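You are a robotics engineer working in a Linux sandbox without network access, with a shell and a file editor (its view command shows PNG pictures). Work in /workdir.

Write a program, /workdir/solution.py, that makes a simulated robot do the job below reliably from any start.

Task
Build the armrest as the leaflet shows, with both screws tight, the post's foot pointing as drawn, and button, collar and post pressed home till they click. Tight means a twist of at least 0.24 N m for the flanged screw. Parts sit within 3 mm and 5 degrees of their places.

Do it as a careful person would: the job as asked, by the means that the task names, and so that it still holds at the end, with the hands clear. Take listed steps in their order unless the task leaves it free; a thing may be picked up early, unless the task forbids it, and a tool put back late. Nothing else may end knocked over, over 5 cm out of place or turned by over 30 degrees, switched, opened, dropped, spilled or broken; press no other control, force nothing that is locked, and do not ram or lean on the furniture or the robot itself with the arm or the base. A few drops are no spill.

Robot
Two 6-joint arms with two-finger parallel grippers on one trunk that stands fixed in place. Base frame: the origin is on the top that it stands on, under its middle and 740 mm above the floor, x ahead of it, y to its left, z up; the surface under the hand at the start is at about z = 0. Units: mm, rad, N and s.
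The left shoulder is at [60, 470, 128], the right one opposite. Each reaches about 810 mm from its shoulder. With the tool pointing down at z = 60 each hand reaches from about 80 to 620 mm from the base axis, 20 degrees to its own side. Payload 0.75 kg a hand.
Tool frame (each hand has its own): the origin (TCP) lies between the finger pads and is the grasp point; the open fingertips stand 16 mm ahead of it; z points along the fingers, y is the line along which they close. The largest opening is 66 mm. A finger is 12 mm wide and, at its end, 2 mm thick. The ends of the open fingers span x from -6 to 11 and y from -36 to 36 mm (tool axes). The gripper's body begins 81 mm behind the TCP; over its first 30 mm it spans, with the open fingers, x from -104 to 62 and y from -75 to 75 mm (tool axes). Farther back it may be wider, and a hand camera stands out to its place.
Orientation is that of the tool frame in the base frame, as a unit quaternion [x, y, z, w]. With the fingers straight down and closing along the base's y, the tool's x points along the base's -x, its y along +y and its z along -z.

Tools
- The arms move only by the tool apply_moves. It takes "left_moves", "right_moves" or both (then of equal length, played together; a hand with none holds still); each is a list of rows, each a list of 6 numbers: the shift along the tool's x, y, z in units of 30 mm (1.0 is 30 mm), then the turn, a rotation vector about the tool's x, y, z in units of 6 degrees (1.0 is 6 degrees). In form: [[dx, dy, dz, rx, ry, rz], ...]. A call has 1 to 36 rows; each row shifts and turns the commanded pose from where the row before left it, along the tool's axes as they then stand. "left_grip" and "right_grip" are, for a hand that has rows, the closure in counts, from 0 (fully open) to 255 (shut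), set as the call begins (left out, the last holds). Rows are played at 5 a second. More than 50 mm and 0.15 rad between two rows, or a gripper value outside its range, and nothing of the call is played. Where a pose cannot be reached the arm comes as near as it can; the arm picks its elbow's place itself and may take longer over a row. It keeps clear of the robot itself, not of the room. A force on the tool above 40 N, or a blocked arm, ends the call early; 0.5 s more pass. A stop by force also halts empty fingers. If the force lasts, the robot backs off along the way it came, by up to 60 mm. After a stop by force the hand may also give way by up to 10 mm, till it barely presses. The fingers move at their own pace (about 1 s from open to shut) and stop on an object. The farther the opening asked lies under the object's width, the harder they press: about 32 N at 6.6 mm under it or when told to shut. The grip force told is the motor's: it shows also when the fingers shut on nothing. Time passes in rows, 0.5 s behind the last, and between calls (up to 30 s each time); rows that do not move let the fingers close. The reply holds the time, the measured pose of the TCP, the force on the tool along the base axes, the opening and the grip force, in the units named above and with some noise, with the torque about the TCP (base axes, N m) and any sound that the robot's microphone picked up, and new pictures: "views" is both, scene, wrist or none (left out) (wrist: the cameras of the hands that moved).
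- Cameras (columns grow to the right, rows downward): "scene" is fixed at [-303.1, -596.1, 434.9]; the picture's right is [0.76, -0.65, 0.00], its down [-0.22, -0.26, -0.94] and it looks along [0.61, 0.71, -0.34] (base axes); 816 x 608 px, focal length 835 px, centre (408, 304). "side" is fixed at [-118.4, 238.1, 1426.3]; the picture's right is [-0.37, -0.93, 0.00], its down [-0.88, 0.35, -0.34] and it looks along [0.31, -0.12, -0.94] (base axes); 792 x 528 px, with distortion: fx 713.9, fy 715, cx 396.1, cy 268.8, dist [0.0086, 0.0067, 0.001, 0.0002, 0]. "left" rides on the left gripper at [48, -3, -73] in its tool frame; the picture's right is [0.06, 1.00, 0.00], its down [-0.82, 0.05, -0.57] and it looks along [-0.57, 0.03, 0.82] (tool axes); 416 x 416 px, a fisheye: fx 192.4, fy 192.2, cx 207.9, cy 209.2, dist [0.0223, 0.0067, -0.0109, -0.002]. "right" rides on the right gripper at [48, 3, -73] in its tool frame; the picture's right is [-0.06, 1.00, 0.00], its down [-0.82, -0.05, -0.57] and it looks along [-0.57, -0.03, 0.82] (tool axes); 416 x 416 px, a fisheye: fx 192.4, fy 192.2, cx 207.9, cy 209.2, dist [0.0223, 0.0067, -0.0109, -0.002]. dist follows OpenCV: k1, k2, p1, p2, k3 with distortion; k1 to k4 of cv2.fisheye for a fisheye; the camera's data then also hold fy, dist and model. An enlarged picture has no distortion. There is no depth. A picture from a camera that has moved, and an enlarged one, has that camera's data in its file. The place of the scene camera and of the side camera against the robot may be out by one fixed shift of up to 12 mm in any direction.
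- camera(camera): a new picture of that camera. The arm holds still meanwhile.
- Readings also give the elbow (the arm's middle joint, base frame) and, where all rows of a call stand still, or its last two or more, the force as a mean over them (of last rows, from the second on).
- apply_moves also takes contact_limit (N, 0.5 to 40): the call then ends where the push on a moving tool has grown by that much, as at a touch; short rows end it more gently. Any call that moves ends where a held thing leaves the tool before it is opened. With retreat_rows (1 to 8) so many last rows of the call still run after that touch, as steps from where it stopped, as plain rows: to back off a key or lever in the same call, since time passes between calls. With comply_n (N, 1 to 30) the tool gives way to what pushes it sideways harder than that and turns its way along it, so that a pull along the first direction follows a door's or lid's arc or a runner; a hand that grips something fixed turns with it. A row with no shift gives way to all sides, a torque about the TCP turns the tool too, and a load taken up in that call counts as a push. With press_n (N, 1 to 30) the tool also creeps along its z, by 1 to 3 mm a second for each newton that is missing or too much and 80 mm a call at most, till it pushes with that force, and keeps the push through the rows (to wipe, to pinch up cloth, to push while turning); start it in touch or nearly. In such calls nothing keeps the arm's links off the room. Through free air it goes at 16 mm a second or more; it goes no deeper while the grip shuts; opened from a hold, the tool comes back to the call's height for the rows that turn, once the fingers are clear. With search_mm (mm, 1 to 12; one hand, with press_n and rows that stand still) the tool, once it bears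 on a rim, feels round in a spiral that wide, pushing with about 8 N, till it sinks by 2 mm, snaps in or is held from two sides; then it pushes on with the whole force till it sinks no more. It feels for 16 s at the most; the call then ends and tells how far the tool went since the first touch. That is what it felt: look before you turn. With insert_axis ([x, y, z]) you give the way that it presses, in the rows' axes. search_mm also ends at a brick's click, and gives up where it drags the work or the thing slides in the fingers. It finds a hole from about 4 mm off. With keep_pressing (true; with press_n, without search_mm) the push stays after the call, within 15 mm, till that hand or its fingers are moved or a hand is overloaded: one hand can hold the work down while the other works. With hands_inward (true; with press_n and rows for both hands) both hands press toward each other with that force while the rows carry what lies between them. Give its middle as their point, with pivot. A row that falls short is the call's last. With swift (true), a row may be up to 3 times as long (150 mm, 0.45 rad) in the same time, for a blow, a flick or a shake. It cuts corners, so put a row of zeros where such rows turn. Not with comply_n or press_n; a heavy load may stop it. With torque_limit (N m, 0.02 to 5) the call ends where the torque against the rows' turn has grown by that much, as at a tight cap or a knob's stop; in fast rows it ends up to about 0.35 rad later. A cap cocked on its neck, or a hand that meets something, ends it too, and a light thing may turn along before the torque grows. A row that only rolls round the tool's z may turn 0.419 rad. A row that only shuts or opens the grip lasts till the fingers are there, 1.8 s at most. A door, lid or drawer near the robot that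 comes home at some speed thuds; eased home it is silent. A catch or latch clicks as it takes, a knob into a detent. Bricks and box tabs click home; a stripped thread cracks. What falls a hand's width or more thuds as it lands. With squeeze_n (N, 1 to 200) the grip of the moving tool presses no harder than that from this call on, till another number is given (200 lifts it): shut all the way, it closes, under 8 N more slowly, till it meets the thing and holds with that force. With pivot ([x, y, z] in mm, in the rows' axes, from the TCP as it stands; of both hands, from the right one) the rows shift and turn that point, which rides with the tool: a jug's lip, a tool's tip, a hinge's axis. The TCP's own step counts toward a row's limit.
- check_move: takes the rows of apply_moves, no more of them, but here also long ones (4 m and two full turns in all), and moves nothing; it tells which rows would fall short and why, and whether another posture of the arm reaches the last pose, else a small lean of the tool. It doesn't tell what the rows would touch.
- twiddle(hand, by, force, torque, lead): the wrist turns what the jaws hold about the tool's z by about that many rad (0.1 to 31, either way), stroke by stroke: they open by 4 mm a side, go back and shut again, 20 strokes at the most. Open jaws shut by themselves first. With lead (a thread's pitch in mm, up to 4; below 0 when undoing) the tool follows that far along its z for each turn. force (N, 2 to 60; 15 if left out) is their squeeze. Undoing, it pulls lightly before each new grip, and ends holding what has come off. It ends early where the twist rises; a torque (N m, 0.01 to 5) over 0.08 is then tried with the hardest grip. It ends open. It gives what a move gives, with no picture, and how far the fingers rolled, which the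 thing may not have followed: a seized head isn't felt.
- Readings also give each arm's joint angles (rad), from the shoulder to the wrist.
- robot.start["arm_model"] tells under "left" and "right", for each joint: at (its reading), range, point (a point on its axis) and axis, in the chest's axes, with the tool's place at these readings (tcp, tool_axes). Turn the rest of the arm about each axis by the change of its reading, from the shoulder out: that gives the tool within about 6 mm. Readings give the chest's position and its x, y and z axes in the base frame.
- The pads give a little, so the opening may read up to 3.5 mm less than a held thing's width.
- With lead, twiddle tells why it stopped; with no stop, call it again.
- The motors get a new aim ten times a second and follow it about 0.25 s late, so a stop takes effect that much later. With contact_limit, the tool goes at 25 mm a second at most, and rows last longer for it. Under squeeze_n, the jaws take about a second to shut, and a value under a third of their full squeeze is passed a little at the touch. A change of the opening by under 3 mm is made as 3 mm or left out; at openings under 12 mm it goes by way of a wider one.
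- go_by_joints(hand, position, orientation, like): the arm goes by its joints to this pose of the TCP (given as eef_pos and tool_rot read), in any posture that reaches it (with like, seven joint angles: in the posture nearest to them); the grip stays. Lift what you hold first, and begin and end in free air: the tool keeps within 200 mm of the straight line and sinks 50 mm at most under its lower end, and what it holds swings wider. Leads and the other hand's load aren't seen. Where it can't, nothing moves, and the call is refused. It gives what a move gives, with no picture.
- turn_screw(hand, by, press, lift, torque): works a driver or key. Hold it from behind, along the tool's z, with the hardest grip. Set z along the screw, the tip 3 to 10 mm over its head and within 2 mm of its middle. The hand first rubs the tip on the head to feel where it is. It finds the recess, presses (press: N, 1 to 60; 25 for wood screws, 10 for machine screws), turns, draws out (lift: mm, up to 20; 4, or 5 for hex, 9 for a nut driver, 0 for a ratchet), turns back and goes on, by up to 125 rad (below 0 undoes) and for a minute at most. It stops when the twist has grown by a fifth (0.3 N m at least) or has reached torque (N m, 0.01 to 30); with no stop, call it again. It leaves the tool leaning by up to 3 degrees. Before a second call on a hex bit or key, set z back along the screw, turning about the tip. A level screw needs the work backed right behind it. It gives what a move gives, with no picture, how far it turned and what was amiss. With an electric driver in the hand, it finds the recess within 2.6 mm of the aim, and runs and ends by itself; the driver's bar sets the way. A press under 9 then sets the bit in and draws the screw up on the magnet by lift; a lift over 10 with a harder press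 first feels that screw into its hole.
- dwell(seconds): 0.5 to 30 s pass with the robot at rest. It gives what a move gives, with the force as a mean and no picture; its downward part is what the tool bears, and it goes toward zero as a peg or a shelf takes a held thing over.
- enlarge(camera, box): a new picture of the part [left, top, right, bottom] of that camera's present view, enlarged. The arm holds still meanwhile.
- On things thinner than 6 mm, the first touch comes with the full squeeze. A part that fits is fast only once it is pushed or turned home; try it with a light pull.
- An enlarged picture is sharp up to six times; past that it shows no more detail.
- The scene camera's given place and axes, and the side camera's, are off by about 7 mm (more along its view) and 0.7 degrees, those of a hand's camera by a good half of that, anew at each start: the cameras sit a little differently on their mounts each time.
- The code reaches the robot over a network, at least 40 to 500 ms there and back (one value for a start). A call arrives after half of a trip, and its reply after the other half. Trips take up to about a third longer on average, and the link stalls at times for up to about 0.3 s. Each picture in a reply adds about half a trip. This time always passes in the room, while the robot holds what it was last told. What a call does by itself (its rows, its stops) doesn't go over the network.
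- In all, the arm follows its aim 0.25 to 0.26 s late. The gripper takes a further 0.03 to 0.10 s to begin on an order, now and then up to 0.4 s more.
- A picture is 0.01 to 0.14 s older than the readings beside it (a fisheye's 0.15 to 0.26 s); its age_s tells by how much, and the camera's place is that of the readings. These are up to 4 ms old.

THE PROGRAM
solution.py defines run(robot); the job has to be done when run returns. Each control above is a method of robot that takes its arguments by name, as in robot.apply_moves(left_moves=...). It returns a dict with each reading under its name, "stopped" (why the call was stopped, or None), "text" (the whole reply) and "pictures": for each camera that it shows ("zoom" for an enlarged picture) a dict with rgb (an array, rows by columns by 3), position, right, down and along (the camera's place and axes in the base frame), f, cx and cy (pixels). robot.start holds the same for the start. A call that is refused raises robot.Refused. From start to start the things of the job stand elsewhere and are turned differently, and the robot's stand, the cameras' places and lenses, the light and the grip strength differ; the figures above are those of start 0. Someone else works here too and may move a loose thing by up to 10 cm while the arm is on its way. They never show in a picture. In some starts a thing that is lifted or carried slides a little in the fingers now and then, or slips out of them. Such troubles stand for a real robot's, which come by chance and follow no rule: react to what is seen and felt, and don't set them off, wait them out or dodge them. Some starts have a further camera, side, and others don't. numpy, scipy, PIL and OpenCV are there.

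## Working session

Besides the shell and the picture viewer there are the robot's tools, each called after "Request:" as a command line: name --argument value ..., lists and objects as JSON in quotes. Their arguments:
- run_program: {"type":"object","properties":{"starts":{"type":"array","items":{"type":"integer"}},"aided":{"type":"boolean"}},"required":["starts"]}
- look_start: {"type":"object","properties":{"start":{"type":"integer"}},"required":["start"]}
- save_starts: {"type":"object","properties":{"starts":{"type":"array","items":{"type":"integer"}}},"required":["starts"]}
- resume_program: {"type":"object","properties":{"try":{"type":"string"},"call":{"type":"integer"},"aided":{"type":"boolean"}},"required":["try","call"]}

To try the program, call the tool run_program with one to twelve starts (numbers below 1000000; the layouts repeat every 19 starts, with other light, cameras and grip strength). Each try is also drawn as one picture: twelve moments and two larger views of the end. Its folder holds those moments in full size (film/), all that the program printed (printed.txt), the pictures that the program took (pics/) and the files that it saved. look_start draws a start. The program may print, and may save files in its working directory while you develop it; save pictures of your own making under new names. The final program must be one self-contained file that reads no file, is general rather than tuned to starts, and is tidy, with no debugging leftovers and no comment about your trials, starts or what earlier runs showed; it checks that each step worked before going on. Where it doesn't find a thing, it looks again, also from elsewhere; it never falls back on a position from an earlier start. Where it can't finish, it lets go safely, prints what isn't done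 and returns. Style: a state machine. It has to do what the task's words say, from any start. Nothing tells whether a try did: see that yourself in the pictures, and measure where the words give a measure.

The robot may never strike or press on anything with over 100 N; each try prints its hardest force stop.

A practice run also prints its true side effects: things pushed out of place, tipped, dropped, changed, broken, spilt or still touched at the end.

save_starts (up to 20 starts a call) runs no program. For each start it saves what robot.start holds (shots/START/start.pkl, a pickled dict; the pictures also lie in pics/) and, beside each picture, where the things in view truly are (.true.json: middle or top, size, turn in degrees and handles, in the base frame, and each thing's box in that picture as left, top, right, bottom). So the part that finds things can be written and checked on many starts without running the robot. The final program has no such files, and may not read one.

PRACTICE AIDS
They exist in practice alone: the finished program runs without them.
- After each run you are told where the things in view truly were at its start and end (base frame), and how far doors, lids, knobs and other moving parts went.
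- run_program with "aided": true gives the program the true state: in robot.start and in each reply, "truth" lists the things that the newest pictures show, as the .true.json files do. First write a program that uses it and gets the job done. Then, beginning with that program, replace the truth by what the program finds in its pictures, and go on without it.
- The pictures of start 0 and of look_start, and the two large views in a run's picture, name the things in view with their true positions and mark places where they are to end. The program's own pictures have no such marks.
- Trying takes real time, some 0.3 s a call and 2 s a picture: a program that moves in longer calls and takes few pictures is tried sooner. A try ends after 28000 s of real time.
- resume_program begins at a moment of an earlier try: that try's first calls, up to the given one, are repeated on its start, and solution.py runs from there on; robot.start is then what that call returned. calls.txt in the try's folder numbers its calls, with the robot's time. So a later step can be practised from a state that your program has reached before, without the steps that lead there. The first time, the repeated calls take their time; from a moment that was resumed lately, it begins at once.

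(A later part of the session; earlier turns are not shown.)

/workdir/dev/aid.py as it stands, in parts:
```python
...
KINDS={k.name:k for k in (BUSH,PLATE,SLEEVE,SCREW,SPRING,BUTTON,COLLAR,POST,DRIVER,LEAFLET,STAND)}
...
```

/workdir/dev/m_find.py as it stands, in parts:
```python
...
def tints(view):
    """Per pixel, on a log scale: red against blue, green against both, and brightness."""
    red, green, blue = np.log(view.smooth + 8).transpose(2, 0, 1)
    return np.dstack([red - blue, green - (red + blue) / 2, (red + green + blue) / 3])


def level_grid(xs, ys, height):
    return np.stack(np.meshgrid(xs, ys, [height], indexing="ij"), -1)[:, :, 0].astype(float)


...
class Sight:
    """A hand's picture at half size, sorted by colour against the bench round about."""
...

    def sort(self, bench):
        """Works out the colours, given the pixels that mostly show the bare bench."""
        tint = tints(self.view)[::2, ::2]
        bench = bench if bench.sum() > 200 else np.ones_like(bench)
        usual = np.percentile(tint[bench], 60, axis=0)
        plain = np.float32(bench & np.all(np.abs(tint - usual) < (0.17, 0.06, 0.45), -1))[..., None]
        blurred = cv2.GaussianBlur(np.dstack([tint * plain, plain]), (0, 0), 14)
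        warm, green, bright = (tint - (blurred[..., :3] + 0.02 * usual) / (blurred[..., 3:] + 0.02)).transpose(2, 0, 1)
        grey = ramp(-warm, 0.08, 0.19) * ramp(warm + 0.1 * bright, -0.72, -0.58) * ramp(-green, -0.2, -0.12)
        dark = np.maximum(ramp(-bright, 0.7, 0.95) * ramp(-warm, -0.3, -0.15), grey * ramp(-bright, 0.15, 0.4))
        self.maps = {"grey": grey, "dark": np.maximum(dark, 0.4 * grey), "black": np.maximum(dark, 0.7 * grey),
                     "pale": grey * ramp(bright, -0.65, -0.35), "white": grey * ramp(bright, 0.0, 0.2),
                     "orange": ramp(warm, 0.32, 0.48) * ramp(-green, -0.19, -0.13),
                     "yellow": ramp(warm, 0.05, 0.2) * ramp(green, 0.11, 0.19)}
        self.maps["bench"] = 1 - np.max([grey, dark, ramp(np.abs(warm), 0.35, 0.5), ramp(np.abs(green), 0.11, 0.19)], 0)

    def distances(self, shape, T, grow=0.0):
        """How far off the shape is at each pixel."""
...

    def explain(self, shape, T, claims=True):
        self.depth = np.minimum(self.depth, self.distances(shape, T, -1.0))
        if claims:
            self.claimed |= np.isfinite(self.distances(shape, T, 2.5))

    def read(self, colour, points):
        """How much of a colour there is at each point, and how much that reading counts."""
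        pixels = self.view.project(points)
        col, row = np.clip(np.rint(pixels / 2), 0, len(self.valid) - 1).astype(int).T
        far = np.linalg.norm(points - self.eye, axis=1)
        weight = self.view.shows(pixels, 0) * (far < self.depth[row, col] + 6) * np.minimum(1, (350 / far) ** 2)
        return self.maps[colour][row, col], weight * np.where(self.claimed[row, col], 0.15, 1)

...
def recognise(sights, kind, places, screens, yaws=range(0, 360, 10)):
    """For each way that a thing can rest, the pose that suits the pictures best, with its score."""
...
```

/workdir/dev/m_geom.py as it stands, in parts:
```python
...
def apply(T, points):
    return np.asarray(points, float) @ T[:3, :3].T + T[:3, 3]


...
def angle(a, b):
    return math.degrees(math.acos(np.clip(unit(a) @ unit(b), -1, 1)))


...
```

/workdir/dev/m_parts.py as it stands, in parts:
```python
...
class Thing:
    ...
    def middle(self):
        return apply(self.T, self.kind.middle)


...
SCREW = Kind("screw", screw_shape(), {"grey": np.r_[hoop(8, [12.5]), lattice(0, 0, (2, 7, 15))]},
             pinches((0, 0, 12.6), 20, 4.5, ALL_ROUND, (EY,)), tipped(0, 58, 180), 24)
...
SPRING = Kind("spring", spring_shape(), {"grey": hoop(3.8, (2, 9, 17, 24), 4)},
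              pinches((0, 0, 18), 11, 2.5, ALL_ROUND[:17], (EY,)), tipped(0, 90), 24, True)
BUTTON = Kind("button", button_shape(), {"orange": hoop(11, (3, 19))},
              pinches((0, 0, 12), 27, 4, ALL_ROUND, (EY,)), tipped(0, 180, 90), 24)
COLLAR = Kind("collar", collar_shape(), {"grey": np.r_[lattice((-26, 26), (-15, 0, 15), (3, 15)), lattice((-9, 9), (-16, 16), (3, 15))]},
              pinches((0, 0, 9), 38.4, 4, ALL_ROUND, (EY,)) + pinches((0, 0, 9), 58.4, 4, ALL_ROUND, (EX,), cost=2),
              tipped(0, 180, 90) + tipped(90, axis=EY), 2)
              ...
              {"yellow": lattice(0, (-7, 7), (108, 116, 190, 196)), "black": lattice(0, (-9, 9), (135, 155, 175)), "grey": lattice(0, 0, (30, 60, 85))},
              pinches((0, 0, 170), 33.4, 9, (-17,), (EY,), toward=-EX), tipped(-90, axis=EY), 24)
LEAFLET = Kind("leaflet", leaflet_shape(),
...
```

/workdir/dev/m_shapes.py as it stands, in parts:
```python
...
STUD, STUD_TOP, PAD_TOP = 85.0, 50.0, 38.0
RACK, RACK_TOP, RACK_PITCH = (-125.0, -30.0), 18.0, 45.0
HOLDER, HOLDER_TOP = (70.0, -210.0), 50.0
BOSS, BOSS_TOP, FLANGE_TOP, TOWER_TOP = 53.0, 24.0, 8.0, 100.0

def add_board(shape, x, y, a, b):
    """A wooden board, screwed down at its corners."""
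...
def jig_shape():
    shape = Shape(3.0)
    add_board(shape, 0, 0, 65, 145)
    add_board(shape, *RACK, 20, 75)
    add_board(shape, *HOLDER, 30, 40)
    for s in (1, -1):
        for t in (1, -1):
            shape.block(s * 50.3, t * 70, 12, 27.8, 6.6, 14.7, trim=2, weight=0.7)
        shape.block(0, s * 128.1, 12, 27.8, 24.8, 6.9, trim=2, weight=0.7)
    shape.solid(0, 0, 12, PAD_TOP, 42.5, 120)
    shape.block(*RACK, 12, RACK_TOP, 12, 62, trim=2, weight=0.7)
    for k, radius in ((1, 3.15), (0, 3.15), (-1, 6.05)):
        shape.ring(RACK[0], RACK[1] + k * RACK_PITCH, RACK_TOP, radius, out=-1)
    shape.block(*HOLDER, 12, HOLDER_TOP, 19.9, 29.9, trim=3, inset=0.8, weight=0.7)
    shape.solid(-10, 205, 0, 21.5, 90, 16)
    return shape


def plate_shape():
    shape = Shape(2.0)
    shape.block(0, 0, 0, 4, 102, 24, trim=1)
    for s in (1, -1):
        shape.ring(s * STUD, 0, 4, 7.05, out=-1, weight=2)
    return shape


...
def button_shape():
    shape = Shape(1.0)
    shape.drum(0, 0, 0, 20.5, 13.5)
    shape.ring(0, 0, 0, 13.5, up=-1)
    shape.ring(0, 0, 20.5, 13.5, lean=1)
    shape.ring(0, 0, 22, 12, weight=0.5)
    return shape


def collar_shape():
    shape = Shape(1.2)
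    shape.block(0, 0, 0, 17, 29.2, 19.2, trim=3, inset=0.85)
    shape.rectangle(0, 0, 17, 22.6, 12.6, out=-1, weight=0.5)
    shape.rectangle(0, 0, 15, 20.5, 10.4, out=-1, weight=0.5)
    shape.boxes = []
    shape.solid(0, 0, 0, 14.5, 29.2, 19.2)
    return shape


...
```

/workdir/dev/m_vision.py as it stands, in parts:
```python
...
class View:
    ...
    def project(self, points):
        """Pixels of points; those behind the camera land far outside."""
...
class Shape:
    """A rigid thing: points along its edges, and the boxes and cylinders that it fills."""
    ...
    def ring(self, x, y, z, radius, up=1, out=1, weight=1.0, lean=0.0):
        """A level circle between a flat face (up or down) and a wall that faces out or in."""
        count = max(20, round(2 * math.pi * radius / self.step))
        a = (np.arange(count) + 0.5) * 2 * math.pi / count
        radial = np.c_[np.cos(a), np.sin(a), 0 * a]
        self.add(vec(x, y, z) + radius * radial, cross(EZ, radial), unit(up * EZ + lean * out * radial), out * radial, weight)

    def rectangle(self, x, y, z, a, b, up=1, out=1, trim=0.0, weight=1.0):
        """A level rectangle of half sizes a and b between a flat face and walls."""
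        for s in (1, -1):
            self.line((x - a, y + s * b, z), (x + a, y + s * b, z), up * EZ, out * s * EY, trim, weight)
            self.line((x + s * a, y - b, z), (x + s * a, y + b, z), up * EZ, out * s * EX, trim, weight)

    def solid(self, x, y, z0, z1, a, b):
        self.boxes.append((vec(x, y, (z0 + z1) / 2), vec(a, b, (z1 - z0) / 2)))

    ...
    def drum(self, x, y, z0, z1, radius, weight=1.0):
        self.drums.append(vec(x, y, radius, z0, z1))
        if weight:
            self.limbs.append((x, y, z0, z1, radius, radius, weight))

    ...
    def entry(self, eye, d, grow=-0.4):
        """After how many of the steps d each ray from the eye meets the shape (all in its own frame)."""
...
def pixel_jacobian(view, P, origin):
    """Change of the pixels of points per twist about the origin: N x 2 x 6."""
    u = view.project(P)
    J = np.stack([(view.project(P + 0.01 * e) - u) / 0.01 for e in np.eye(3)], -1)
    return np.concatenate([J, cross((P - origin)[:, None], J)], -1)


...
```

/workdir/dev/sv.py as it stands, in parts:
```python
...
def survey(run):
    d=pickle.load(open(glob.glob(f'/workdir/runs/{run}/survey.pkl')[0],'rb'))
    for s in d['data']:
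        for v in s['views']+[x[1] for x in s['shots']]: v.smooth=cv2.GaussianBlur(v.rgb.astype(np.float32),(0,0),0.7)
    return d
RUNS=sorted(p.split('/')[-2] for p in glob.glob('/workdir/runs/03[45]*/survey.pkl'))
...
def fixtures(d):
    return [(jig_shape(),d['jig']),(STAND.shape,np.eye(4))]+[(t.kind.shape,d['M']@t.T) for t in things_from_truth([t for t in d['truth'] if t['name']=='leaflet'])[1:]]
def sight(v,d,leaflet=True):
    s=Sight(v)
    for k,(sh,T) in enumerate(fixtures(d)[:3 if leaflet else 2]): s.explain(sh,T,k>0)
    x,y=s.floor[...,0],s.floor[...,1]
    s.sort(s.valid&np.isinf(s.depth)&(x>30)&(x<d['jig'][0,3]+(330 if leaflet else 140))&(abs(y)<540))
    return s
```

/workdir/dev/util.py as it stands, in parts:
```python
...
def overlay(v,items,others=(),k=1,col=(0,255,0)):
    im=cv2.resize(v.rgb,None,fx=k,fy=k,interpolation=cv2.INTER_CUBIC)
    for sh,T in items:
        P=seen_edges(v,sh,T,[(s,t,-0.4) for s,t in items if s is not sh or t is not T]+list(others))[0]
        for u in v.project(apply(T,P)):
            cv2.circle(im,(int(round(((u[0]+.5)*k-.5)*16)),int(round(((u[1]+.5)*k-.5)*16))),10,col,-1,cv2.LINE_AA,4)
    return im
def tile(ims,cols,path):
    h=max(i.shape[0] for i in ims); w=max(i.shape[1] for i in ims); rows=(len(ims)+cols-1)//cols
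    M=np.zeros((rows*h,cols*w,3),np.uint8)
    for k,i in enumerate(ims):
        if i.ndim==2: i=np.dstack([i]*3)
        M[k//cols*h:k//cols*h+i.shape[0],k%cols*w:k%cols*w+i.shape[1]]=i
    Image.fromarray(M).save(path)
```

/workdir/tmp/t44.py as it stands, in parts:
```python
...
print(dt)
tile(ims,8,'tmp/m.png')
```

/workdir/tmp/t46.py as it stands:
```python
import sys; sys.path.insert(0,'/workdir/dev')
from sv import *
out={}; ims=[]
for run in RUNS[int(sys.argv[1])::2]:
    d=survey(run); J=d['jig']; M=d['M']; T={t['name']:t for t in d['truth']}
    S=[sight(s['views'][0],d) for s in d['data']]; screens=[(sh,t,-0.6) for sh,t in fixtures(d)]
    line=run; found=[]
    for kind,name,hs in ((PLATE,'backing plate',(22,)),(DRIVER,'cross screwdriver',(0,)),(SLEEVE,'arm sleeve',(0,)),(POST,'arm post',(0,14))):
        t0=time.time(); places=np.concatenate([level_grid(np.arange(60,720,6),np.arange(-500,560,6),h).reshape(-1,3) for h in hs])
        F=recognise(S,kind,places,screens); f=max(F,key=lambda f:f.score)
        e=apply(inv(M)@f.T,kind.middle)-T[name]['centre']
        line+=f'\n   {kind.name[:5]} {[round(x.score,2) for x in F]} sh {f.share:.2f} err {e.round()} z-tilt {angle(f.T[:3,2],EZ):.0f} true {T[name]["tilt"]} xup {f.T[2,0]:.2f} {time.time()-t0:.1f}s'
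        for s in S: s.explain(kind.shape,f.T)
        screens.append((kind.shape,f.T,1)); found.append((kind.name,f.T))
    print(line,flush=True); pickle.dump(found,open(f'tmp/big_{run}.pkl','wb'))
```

```bash
cd /workdir; sed -i 's/(-17,), (EY,), toward=-EX), tipped(-90, axis=EY), 24)/(-17,), (EY,), toward=-EX), tipped(-88.5, axis=EY), 24)/' dev/m_parts.py
cat >> dev/m_find.py <<'E'


def footings(shape, T, middle, half, step):
    """Places round a point where a small part could rest: on the bench, or on top of a fixed shape."""
    span = np.arange(-half, half + 1, step)
    grid = level_grid(middle[0] + span, middle[1] + span, 0)
    eye = middle + 1e5 * EZ
    rays = (grid.reshape(-1, 3) - eye) @ T[:3, :3]
    tops = np.maximum(eye[2] * (1 - shape.entry(apply(inv(T), eye), rays, 0)), 0).round().reshape(grid.shape[:2])
    size = int(20 / step) | 1
    return np.concatenate([grid[ndimage.maximum_filter(tops == top, size)] + top * EZ for top in np.unique(tops)])
E
cat > tmp/t48.py <<'E'
import sys; sys.path.insert(0,'/workdir/dev')
from sv import *
K={'flanged screw':SCREW,'button spring':SPRING,'height button':BUTTON,'guide collar':COLLAR}
res=[]
for run in RUNS[int(sys.argv[1])::2]:
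    d=survey(run); J=d['jig']; M=d['M']; big=[(KINDS[n],T) for n,T in pickle.load(open(f'tmp/big_{run}.pkl','rb'))]
    screens=[(sh,t,-0.6) for sh,t in fixtures(d)]+[(k.shape,T,1) for k,T in big]
    for si,s in enumerate(d['data']):
        for ti,(t,v) in enumerate(s['shots']):
            p=apply(M,t['centre']); eye=v.T[:3,3]; off=angle(p-eye,v.T[:3,2]); far=np.linalg.norm(p-eye)
            px=np.linalg.svd(pixel_jacobian(v,p[None],p)[0,:,:3])[1][1]
            if px<1.2: continue
            S=sight(v,d)
            for k,T in big: S.explain(k.shape,T)
            t0=time.time(); places=footings(fixtures(d)[0][0],J,p,34,2); sc={}
            for kind in ((BUTTON,) if t['name']=='height button' else (SCREW,SPRING,COLLAR)):
                for i,f in enumerate(recognise([S],kind,places,screens,range(0,360,15))): sc[kind.name[:3]+str(i)]=(f,kind)
            order=sorted(sc,key=lambda n:-sc[n][0].score); f,kind=sc[order[0]]
            want=K[t['name']].name[:3]+str({0:0,6:1,9:1,18:2,1:0}.get(round(t['tilt']/10),0))
            e=apply(f.T,kind.middle)-p
            print('OK ' if want==order[0] else 'BAD',run[4:],si,ti,want,'px %.1f off %d'%(px,off),*['%s %.2f(%.2f)'%(n,sc[n][0].score,sc[n][0].share) for n in order[:3]],e.round(),'%.1fs'%(time.time()-t0),flush=True)
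            res.append((want==order[0],f'{run[9:]} {si} {ti} {want} {order[0]}',overlay(v,[(kind.shape,f.T)]),v.project(p),paint2(S)))
pickle.dump(res,open(f'tmp/small{sys.argv[1]}.pkl','wb'))
E
cat >> dev/sv.py <<'E'
def paint2(c):
    m=c.maps; im=np.full(c.valid.shape+(3,),(60,90,60.))
    for k,col in (('grey',(255,255,255)),('orange',(255,110,0)),('yellow',(255,255,0))):
        im=im*(1-m[k][...,None])+vec(*col)*m[k][...,None]
    im[~c.valid]=(90,0,0); im[c.claimed]*=(.5,.5,1)
    return cv2.resize(im.astype(np.uint8),None,fx=2,fy=2)
E
python tmp/t46.py 0 > tmp/o0.txt & python tmp/t46.py 1 > tmp/o1.txt; wait
python tmp/t48.py 0 > tmp/o0.txt & python tmp/t48.py 1 > tmp/o1.txt; wait; cat tmp/o0.txt tmp/o1.txt > tmp/o.txt; grep -c OK tmp/o.txt; grep BAD tmp/o.txt; grep OK tmp/o.txt | awk 'NR%6==0'
```

```text
142
BAD start1 0 2 but0 px 3.3 off 32 but1 1.94(1.00) but0 1.94(1.00) but2 1.18(0.39) [ 0.  0. -0.] 0.1s
BAD start1 0 3 col0 px 3.0 off 17 col1 1.58(0.79) col0 1.56(0.71) col3 1.12(0.27) [ 4. -4. -4.] 0.6s
BAD start1 3 2 col0 px 3.6 off 6 col1 1.64(0.81) col0 1.59(0.75) col2 1.22(0.40) [ 0.  3. -3.] 0.6s
BAD start10 3 0 col0 px 3.8 off 12 col1 1.67(0.95) col0 1.61(0.91) col2 1.13(0.62) [-0.  0.  0.] 0.6s
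BAD start10 4 0 spr1 px 2.5 off 15 scr1 1.53(0.80) spr0 1.34(0.85) scr2 1.16(0.71) [-4.  1.  2.] 0.4s
BAD start15 1 3 but0 px 3.4 off 24 but1 1.97(0.99) but0 1.97(0.99) but2 1.11(0.27) [-1.  0.  0.] 0.1s
BAD start24 0 2 but0 px 2.9 off 26 but1 1.92(0.99) but0 1.91(0.99) but2 1.18(0.37) [-1.  0. -0.] 0.1s
BAD start24 2 3 but0 px 3.0 off 11 but1 1.79(0.93) but0 1.79(0.91) but2 1.42(0.57) [-0. -1. -0.] 0.1s
BAD start24 3 1 col0 px 3.7 off 17 col1 1.62(0.94) col0 1.60(0.93) spr1 0.93(0.39) [-1.  1. -1.] 0.7s
BAD start28 2 1 col0 px 3.9 off 17 col1 1.66(1.00) col0 1.63(1.00) spr1 1.14(0.58) [0. 0. 0.] 0.6s
BAD start30 1 2 col0 px 2.1 off 43 col1 1.55(0.88) col0 1.51(0.87) col3 1.16(0.65) [ 0. -0.  0.] 0.5s
BAD start30 2 3 col0 px 3.5 off 33 col1 1.63(1.00) col0 1.61(1.00) spr1 1.06(0.60) [ 0. -0. -1.] 0.6s
BAD start30 4 0 spr0 px 2.5 off 17 spr1 1.76(0.98) spr0 1.73(0.92) scr1 1.26(0.72) [ 1. -9. -8.] 0.6s
BAD start35 1 4 col0 px 3.3 off 7 col1 1.67(0.92) col0 1.62(0.89) col2 1.04(0.50) [-0. -0. -0.] 0.6s
BAD start35 3 3 col0 px 3.8 off 18 col1 1.61(0.95) col0 1.59(0.95) spr1 1.13(0.60) [-0.  0. -2.] 0.6s
BAD start6 1 0 spr0 px 2.8 off 9 spr1 1.80(0.91) spr0 1.79(0.88) scr1 1.44(0.79) [ 7. -1. -8.] 0.3s
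BAD start6 1 2 scr1 px 3.1 off 29 spr0 1.15(0.48) scr1 1.09(0.50) spr1 0.83(0.43) [-1. -2.  7.] 0.3s
BAD start6 2 3 but0 px 3.8 off 25 but1 1.95(0.99) but0 1.94(0.99) but2 1.10(0.28) [-0. -0.  0.] 0.1s
BAD start6 3 2 but0 px 2.0 off 47 but1 1.79(0.94) but0 1.78(0.94) but2 1.55(0.71) [ 1. -1. -1.] 0.1s
BAD start6 3 3 col0 px 3.3 off 6 col1 1.69(0.92) col0 1.62(0.86) col2 1.17(0.45) [-0. -0. -1.] 0.5s
BAD start6 5 1 col0 px 3.1 off 6 col1 1.73(0.96) col0 1.66(0.90) col2 0.88(0.27) [ 0. -1. -2.] 0.6s
BAD start12 5 0 spr1 px 3.4 off 6 scr1 1.33(0.61) spr1 0.96(0.55) scr2 0.93(0.58) [ -6. -41.  13.] 0.4s
BAD start2 1 1 scr0 px 2.4 off 41 scr2 1.86(0.94) scr1 1.33(0.53) scr0 1.20(0.33) [ 1. -2. 17.] 0.5s
BAD start2 1 2 but0 px 2.9 off 31 but1 1.96(1.00) but0 1.96(1.00) but2 1.12(0.32) [-0. -0. -0.] 0.1s
BAD start2 2 2 but0 px 3.6 off 23 but1 1.93(0.95) but0 1.90(0.93) but2 1.12(0.26) [-0. -0. -0.] 0.1s
BAD start2 2 3 col0 px 3.2 off 15 col1 1.64(0.94) col0 1.62(0.93) col2 0.94(0.53) [ 1.  1. -2.] 0.6s
BAD start2 4 2 col0 px 3.2 off 14 spr1 1.18(0.63) col1 0.98(0.51) col2 0.93(0.44) [-23.  -5.  -3.] 0.6s
BAD start26 1 2 but0 px 2.2 off 42 but1 1.87(0.94) but0 1.79(0.85) but2 1.30(0.44) [ 1. -4. 11.] 0.1s
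BAD start26 1 3 col0 px 2.9 off 21 col1 1.62(0.93) col0 1.61(0.95) spr1 1.03(0.53) [0. 1. 1.] 0.6s
BAD start26 2 4 col0 px 3.2 off 34 col1 1.66(0.95) col0 1.65(0.96) spr1 1.15(0.61) [0. 0. 0.] 0.6s
BAD start26 3 1 col0 px 2.4 off 44 col1 1.72(0.99) col0 1.62(0.92) spr1 1.20(0.77) [ 1. -0.  0.] 0.6s
BAD start26 4 0 spr0 px 2.5 off 16 spr1 1.61(0.94) spr0 1.61(0.95) scr1 1.18(0.69) [0. 2. 3.] 0.5s
BAD start3 3 0 spr0 px 1.9 off 51 spr1 1.82(0.94) spr0 1.80(0.93) scr1 1.34(0.74) [-10.   2. -12.] 0.2s
BAD start3 3 2 col0 px 2.6 off 42 col1 1.75(0.98) col0 1.70(0.94) spr1 1.14(0.67) [ 0.  1. -1.] 0.6s
BAD start32 1 2 but0 px 3.2 off 14 but1 1.92(0.94) but0 1.91(0.93) but2 1.25(0.38) [-0.  0. -0.] 0.1s
BAD start32 3 2 col0 px 3.7 off 9 col1 1.74(0.98) col0 1.62(0.92) spr1 1.13(0.66) [ 0.  0. -0.] 0.6s
BAD start4 2 1 but0 px 3.7 off 5 but1 1.89(0.92) but0 1.89(0.92) but2 1.30(0.40) [ 0.  0. -1.] 0.1s
BAD start4 2 2 col0 px 3.1 off 35 col1 1.59(0.94) col0 1.58(0.95) spr1 1.06(0.52) [ 0.  0. -2.] 0.6s
BAD start4 3 1 col0 px 2.1 off 42 col1 1.45(0.79) col0 1.45(0.84) spr1 1.09(0.65) [-0. -0. -0.] 0.5s
BAD start4 4 0 spr0 px 2.3 off 37 spr1 1.81(0.94) spr0 1.74(0.90) scr1 1.33(0.69) [ 4. -3. -9.] 0.5s
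OK  start1 2 1 scr2 px 3.5 off 27 scr2 1.90(0.93) scr0 1.78(0.87) scr1 1.43(0.49) [-1. -4. 11.] 0.4s
OK  start1 5 0 col0 px 3.1 off 2 col0 1.46(0.67) col2 1.34(0.69) spr0 1.32(0.68) [ 2. -9.  0.] 0.5s
OK  start10 2 0 spr1 px 3.7 off 17 spr1 1.19(0.67) scr1 0.96(0.58) spr0 0.88(0.50) [1. 0. 1.] 0.3s
OK  start15 0 0 spr1 px 3.2 off 26 spr1 0.82(0.56) spr0 0.80(0.57) scr1 0.76(0.52) [-2.  2.  9.] 0.3s
OK  start15 2 1 scr0 px 3.7 off 23 scr0 1.95(0.98) scr1 1.72(0.78) scr2 1.19(0.25) [ 0.  0. -1.] 0.4s
OK  start15 4 0 spr1 px 3.4 off 11 spr1 1.10(0.68) scr1 0.91(0.51) scr0 0.75(0.47) [-0.  1. -0.] 0.3s
OK  start24 2 2 scr0 px 2.8 off 41 scr0 1.96(0.99) scr2 1.78(0.87) spr0 1.20(0.72) [ 0.  0. -1.] 0.4s
OK  start28 3 1 scr0 px 2.7 off 10 scr0 1.93(0.99) scr1 1.52(0.76) scr2 1.50(0.75) [-0.  1. -1.] 0.3s
OK  start30 0 1 scr0 px 2.7 off 40 scr0 1.89(0.94) scr2 1.82(0.92) scr1 1.21(0.48) [ 0.  0. -1.] 0.4s
OK  start30 3 0 scr0 px 3.6 off 8 scr0 1.94(0.97) scr1 1.71(0.79) spr0 0.99(0.48) [ 0.  0. -1.] 0.4s
OK  start35 1 2 scr0 px 2.9 off 14 scr0 1.92(0.98) scr1 1.57(0.77) spr1 1.02(0.50) [ 0.  0. -1.] 0.5s
OK  start35 3 2 but0 px 3.7 off 19 but0 1.84(0.92) but1 1.81(0.89) but2 1.27(0.43) [ 0.  1. -1.] 0.1s
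OK  start6 1 3 but0 px 3.0 off 37 but0 1.95(1.00) but1 1.95(1.00) but2 1.17(0.37) [-0.  0.  0.] 0.1s
OK  start6 5 0 scr1 px 2.4 off 25 scr1 1.17(0.83) spr1 0.67(0.41) scr2 0.63(0.37) [2. 1. 1.] 0.3s
OK  start12 3 2 but0 px 2.8 off 48 but0 1.95(0.99) but1 1.95(0.98) but2 1.19(0.35) [-1. -0. -0.] 0.1s
OK  start2 2 0 spr0 px 3.8 off 26 spr0 1.61(1.00) scr1 0.68(0.36) spr1 0.54(0.31) [ 0.  1. -0.] 0.3s
OK  start2 5 0 scr0 px 3.8 off 16 scr0 1.97(1.00) scr2 1.75(0.82) scr1 1.30(0.48) [ 0. -0. -1.] 0.3s
OK  start26 2 2 scr0 px 2.5 off 17 scr0 1.92(0.98) scr2 1.40(0.66) scr1 1.36(0.63) [ 1.  1. -2.] 0.3s
OK  start3 0 2 scr0 px 1.2 off 53 scr0 1.72(0.95) scr1 1.70(0.93) scr2 1.29(0.52) [-0. -0. -1.] 0.3s
OK  start3 2 2 scr0 px 3.9 off 10 scr0 1.96(0.99) scr1 1.85(0.89) scr2 1.83(0.87) [ 0.  1. -2.] 0.4s
OK  start32 1 1 scr0 px 1.8 off 50 scr0 1.91(0.97) scr2 1.82(0.94) scr1 1.76(0.90) [ 0.  0. -1.] 0.3s
OK  start32 4 0 scr0 px 2.9 off 13 scr0 1.89(0.96) scr2 1.64(0.81) scr1 1.22(0.42) [-0. -1. -1.] 0.2s
OK  start4 1 2 col0 px 1.4 off 60 col0 1.54(0.88) col1 1.41(0.68) col2 1.10(0.50) [-1. -1. -2.] 0.5s
```

```bash
cd /workdir; python - <<'E'
s=open('dev/m_shapes.py').read()
s=s.replace('''def plate_shape():''','''def jig_spots_shape():
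    """What is not wood on the jig: the pad, its studs and the screws in the boards."""
    shape = Shape()
    shape.solid(0, 0, 12, PAD_TOP, 42.5, 120)
    for side in (1, -1):
        shape.drum(0, side * STUD, PAD_TOP, STUD_TOP, 6, weight=0)
    for x, y, a, b in BOARDS:
        for s, t in ((1, 1), (1, -1), (-1, 1), (-1, -1)):
            shape.drum(x + s * (a - 8), y + t * (b - 8), 11, 13, 3.3, weight=0)
    shape.solid(*HOLDER, 12, HOLDER_TOP, 11, 21)
    return shape


def plate_shape():''')
s=s.replace('''    add_board(shape, 0, 0, 65, 145)
    add_board(shape, *RACK, 20, 75)
    add_board(shape, *HOLDER, 30, 40)
''','''    for board in BOARDS:
        add_board(shape, *board)
''')
s=s.replace('''BOSS, BOSS_TOP,''','''BOARDS = ((0, 0, 65, 145), (*RACK, 20, 75), (*HOLDER, 30, 40))
BOSS, BOSS_TOP,''',1)
s=s.replace('''    shape.ring(0, 0, 22, 12, weight=0.5)
''','''    shape.ring(0, 0, 22, 12, weight=0.5)
    shape.ring(0, 0, 0, 10, up=-1, out=-1)
''')
s=s.replace('''    shape.boxes = []
    shape.solid(0, 0, 0, 14.5, 29.2, 19.2)
''','''    shape.rectangle(0, 0, 0, 26, 16, up=-1, out=-1)
    shape.boxes = []
    for s in (1, -1):
        shape.solid(s * 26.2, 0, 0, 17, 3, 19.2)
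        shape.solid(0, s * 16.2, 0, 17, 29.2, 3)
    shape.solid(0, 0, 0, 14.5, 29.2, 19.2)
''')
open('dev/m_shapes.py','w').write(s)
s=open('dev/m_find.py').read()
s=s.replace('''    def explain(self, shape, T, claims=True):
        self.depth = np.minimum(self.depth, self.distances(shape, T, -1.0))
        if claims:
            self.claimed |= np.isfinite(self.distances(shape, T, 2.5))
''','''    def explain(self, shape, T, claim=None):
        """Takes in a known thing; its colour counts for nothing else, or only that of `claim`."""
        self.depth = np.minimum(self.depth, self.distances(shape, T, -1.0))
        self.claimed |= np.isfinite(self.distances(claim or shape, T, 3.0))

    def patches(self):
        """The middles and areas of the patches on the bench that nothing known explains."""
        far = np.linalg.norm(self.floor - self.eye, axis=2)
        strange = (1 - self.maps["bench"]) * (self.valid & self.within & ~self.claimed & (far < 560))
        labels, count = ndimage.label(strange > 0.3, np.ones((3, 3)))
        found = []
        for k in range(1, count + 1):
            chosen = labels == k
            area = (strange[chosen] * (2 * far[chosen] / self.view.f) ** 2).sum()
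            middle = np.average(self.floor[chosen], 0, strange[chosen])
            found.append((middle + (self.eye - middle) * 10 / self.eye[2], area))
        return [(middle, area) for middle, area in found if area > 30]
''')
s=s.replace('''    def sort(self, bench):
        """Works out the colours, given the pixels that mostly show the bare bench."""
        tint = tints(self.view)[::2, ::2]
''','''    def sort(self, low, high):
        """Works out the colours, given the corners of the bench."""
        self.within = np.all((self.floor[..., :2] > low) & (self.floor[..., :2] < high), -1)
        tint, bench = tints(self.view)[::2, ::2], self.valid & self.within & np.isinf(self.depth)
''')
open('dev/m_find.py','w').write(s)
s=open('dev/sv.py').read()
a=s.index('def sight('); b=s.index('def paint2')
s=s[:a]+'''def sight(v,d,leaflet=True):
    s=Sight(v)
    for k,(sh,T) in enumerate(fixtures(d)[:3 if leaflet else 2]): s.explain(sh,T,None if k else jig_spots_shape())
    s.sort((50,-500),d['jig'][:2,3]+(330 if leaflet else 140,560))
    return s
'''+s[b:]
open('dev/sv.py','w').write(s)
E
cat > tmp/t49.py <<'E'
import sys; sys.path.insert(0,'/workdir/dev')
from sv import *
K={'flanged screw':SCREW,'button spring':SPRING,'height button':BUTTON,'guide collar':COLLAR}
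ims=[]
for run in RUNS:
    d=survey(run); J=d['jig']; M=d['M']; big=[(KINDS[n],T) for n,T in pickle.load(open(f'tmp/big_{run}.pkl','rb'))]
    true=[(t['name'],apply(M,t['centre'])) for t in d['truth'] if t['name'] in K]; hits=[[] for t in true]; false=[]
    for si,s in enumerate(d['data']):
        S=sight(s['views'][0],d)
        for k,T in big: S.explain(k.shape,T)
        im=s['views'][0].rgb.copy(); nf=0
        for p,a in S.patches():
            e=[np.linalg.norm((p-q)[:2]) for n,q in true]; i=np.argmin(e)
            if e[i]<(30 if 'collar' in true[i][0] else 14): hits[i].append(int(a))
            else: false.append(int(a)); cv2.circle(im,tuple(S.view.project(p).round().astype(int).tolist()),7,(255,0,0)); nf+=1
        if nf>=2: ims.append(im)
    print(run[4:],*[f'{n.split()[1][:3]}{h}' for (n,q),h in zip(true,hits)],'FALSE',false)
tile(ims[::max(1,len(ims)//8)][:8],4,'tmp/m.png')
E
python tmp/t49.py | sed 's/, /,/g'
```

```text
start1 spr[269,154,267,143,247] scr[653,479,481,430] scr[434,562,518,470,318,99] but[754,921,798,818] col[371,323,291,54,949,307,528] FALSE [187,77,1286,101,59,206,50,206,535,36,62,508,34,467,49]
start6 spr[310,364,270,256,321] scr[458,452,207] scr[195,238,305,121] but[286,485,775,1032,208,326] col[2024,2907,2847,2887,2484,2781] FALSE [280,462,486,46,736,135,472,36,42]
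start10 spr[141,187,240,35,57] scr[440,503,376,379,394] scr[512,450,344,307] but[728,804,176,781] col[2724,2903,371,2462] FALSE [505,346,267,541,1470,37]
start12 spr[67,266,375] scr[473,495,114] scr[377,417] but[725] col[369,1575,308] FALSE [31,49,31,33,77,1203,42,62,35,752,1591,36,46]
start15 spr[149,305,336,271,227] scr[229,563,475,347] scr[330,337,466,549] but[770,764,849,932,507] col[3285,359,2269,999] FALSE [175,143,54,91,172,37,614,347,240,166,60,31,30,242,1273,63,59]
start2 spr[77,160,234,153] scr[420,131,326,400,418] scr[537,451,342,259] but[476,229,798,891,679,492] col[2328,3027,2242,2603] FALSE [101,44,373,257,135,37,486,1412,30,275,44,60]
start24 spr[156,373,175,215] scr[412,156,494,270] scr[390,539,483,449,262] but[764,954,765,826] col[2743,2981,2441,2381] FALSE [406,331,249,93,234,155,69,48,249,301,642,65,55,63]
start26 spr[254,113,266,62,214,176] scr[421,441,424] scr[454,511,401,356,416] but[333,849,823,364] col[2413,2828,2914,3224,2207,613] FALSE [32,271,48,44,667,1249,35,71,34,71]
start28 spr[99,333,285] scr[448,402,315,374] scr[615,490,393,203] but[224,915,876,690] col[1645,2691,2474] FALSE [136,69,40,385,524,93,49,54,146,196,98,35,34,208,46,31,37,118,59,70]
start3 spr[320,163,214,328,300] scr[391,432,443,443,299,171] scr[454,490,436,313] but[917,797,363] col[2801,3128,3171,457] FALSE [550,46,381,98,294,569,30,36,892,54,36]
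start30 spr[276,145,247,239,216] scr[525,485,394,310,442] scr[311,394,281] but[783,804,937,940,384] col[359,3260,3086,2349,2346] FALSE [44,61,143,247,56,398,1273,42,56]
start32 spr[81,81,312,207] scr[411,511,401,288] scr[387,358,378] but[751,787,902,865,536,428] col[2076,897,1831,2617] FALSE [111,30,86,568,1394]
start35 spr[327,159,281,294,288] scr[584,441,398,357] scr[140,107,404] but[796,896,605] col[930,2925,4091,2703,648] FALSE [30,38,35,75,140,50,31,40,54,51,61,353,54,939,66]
start4 spr[405,291,382,321,278] scr[580,407,326] scr[538,511,412] but[785,281,412] col[2163,2890,2475,2399,466] FALSE [1393,1545,55,95,39,1072,44,100,628,276,79,186,42,78,38,34,149,35,227,280]
```

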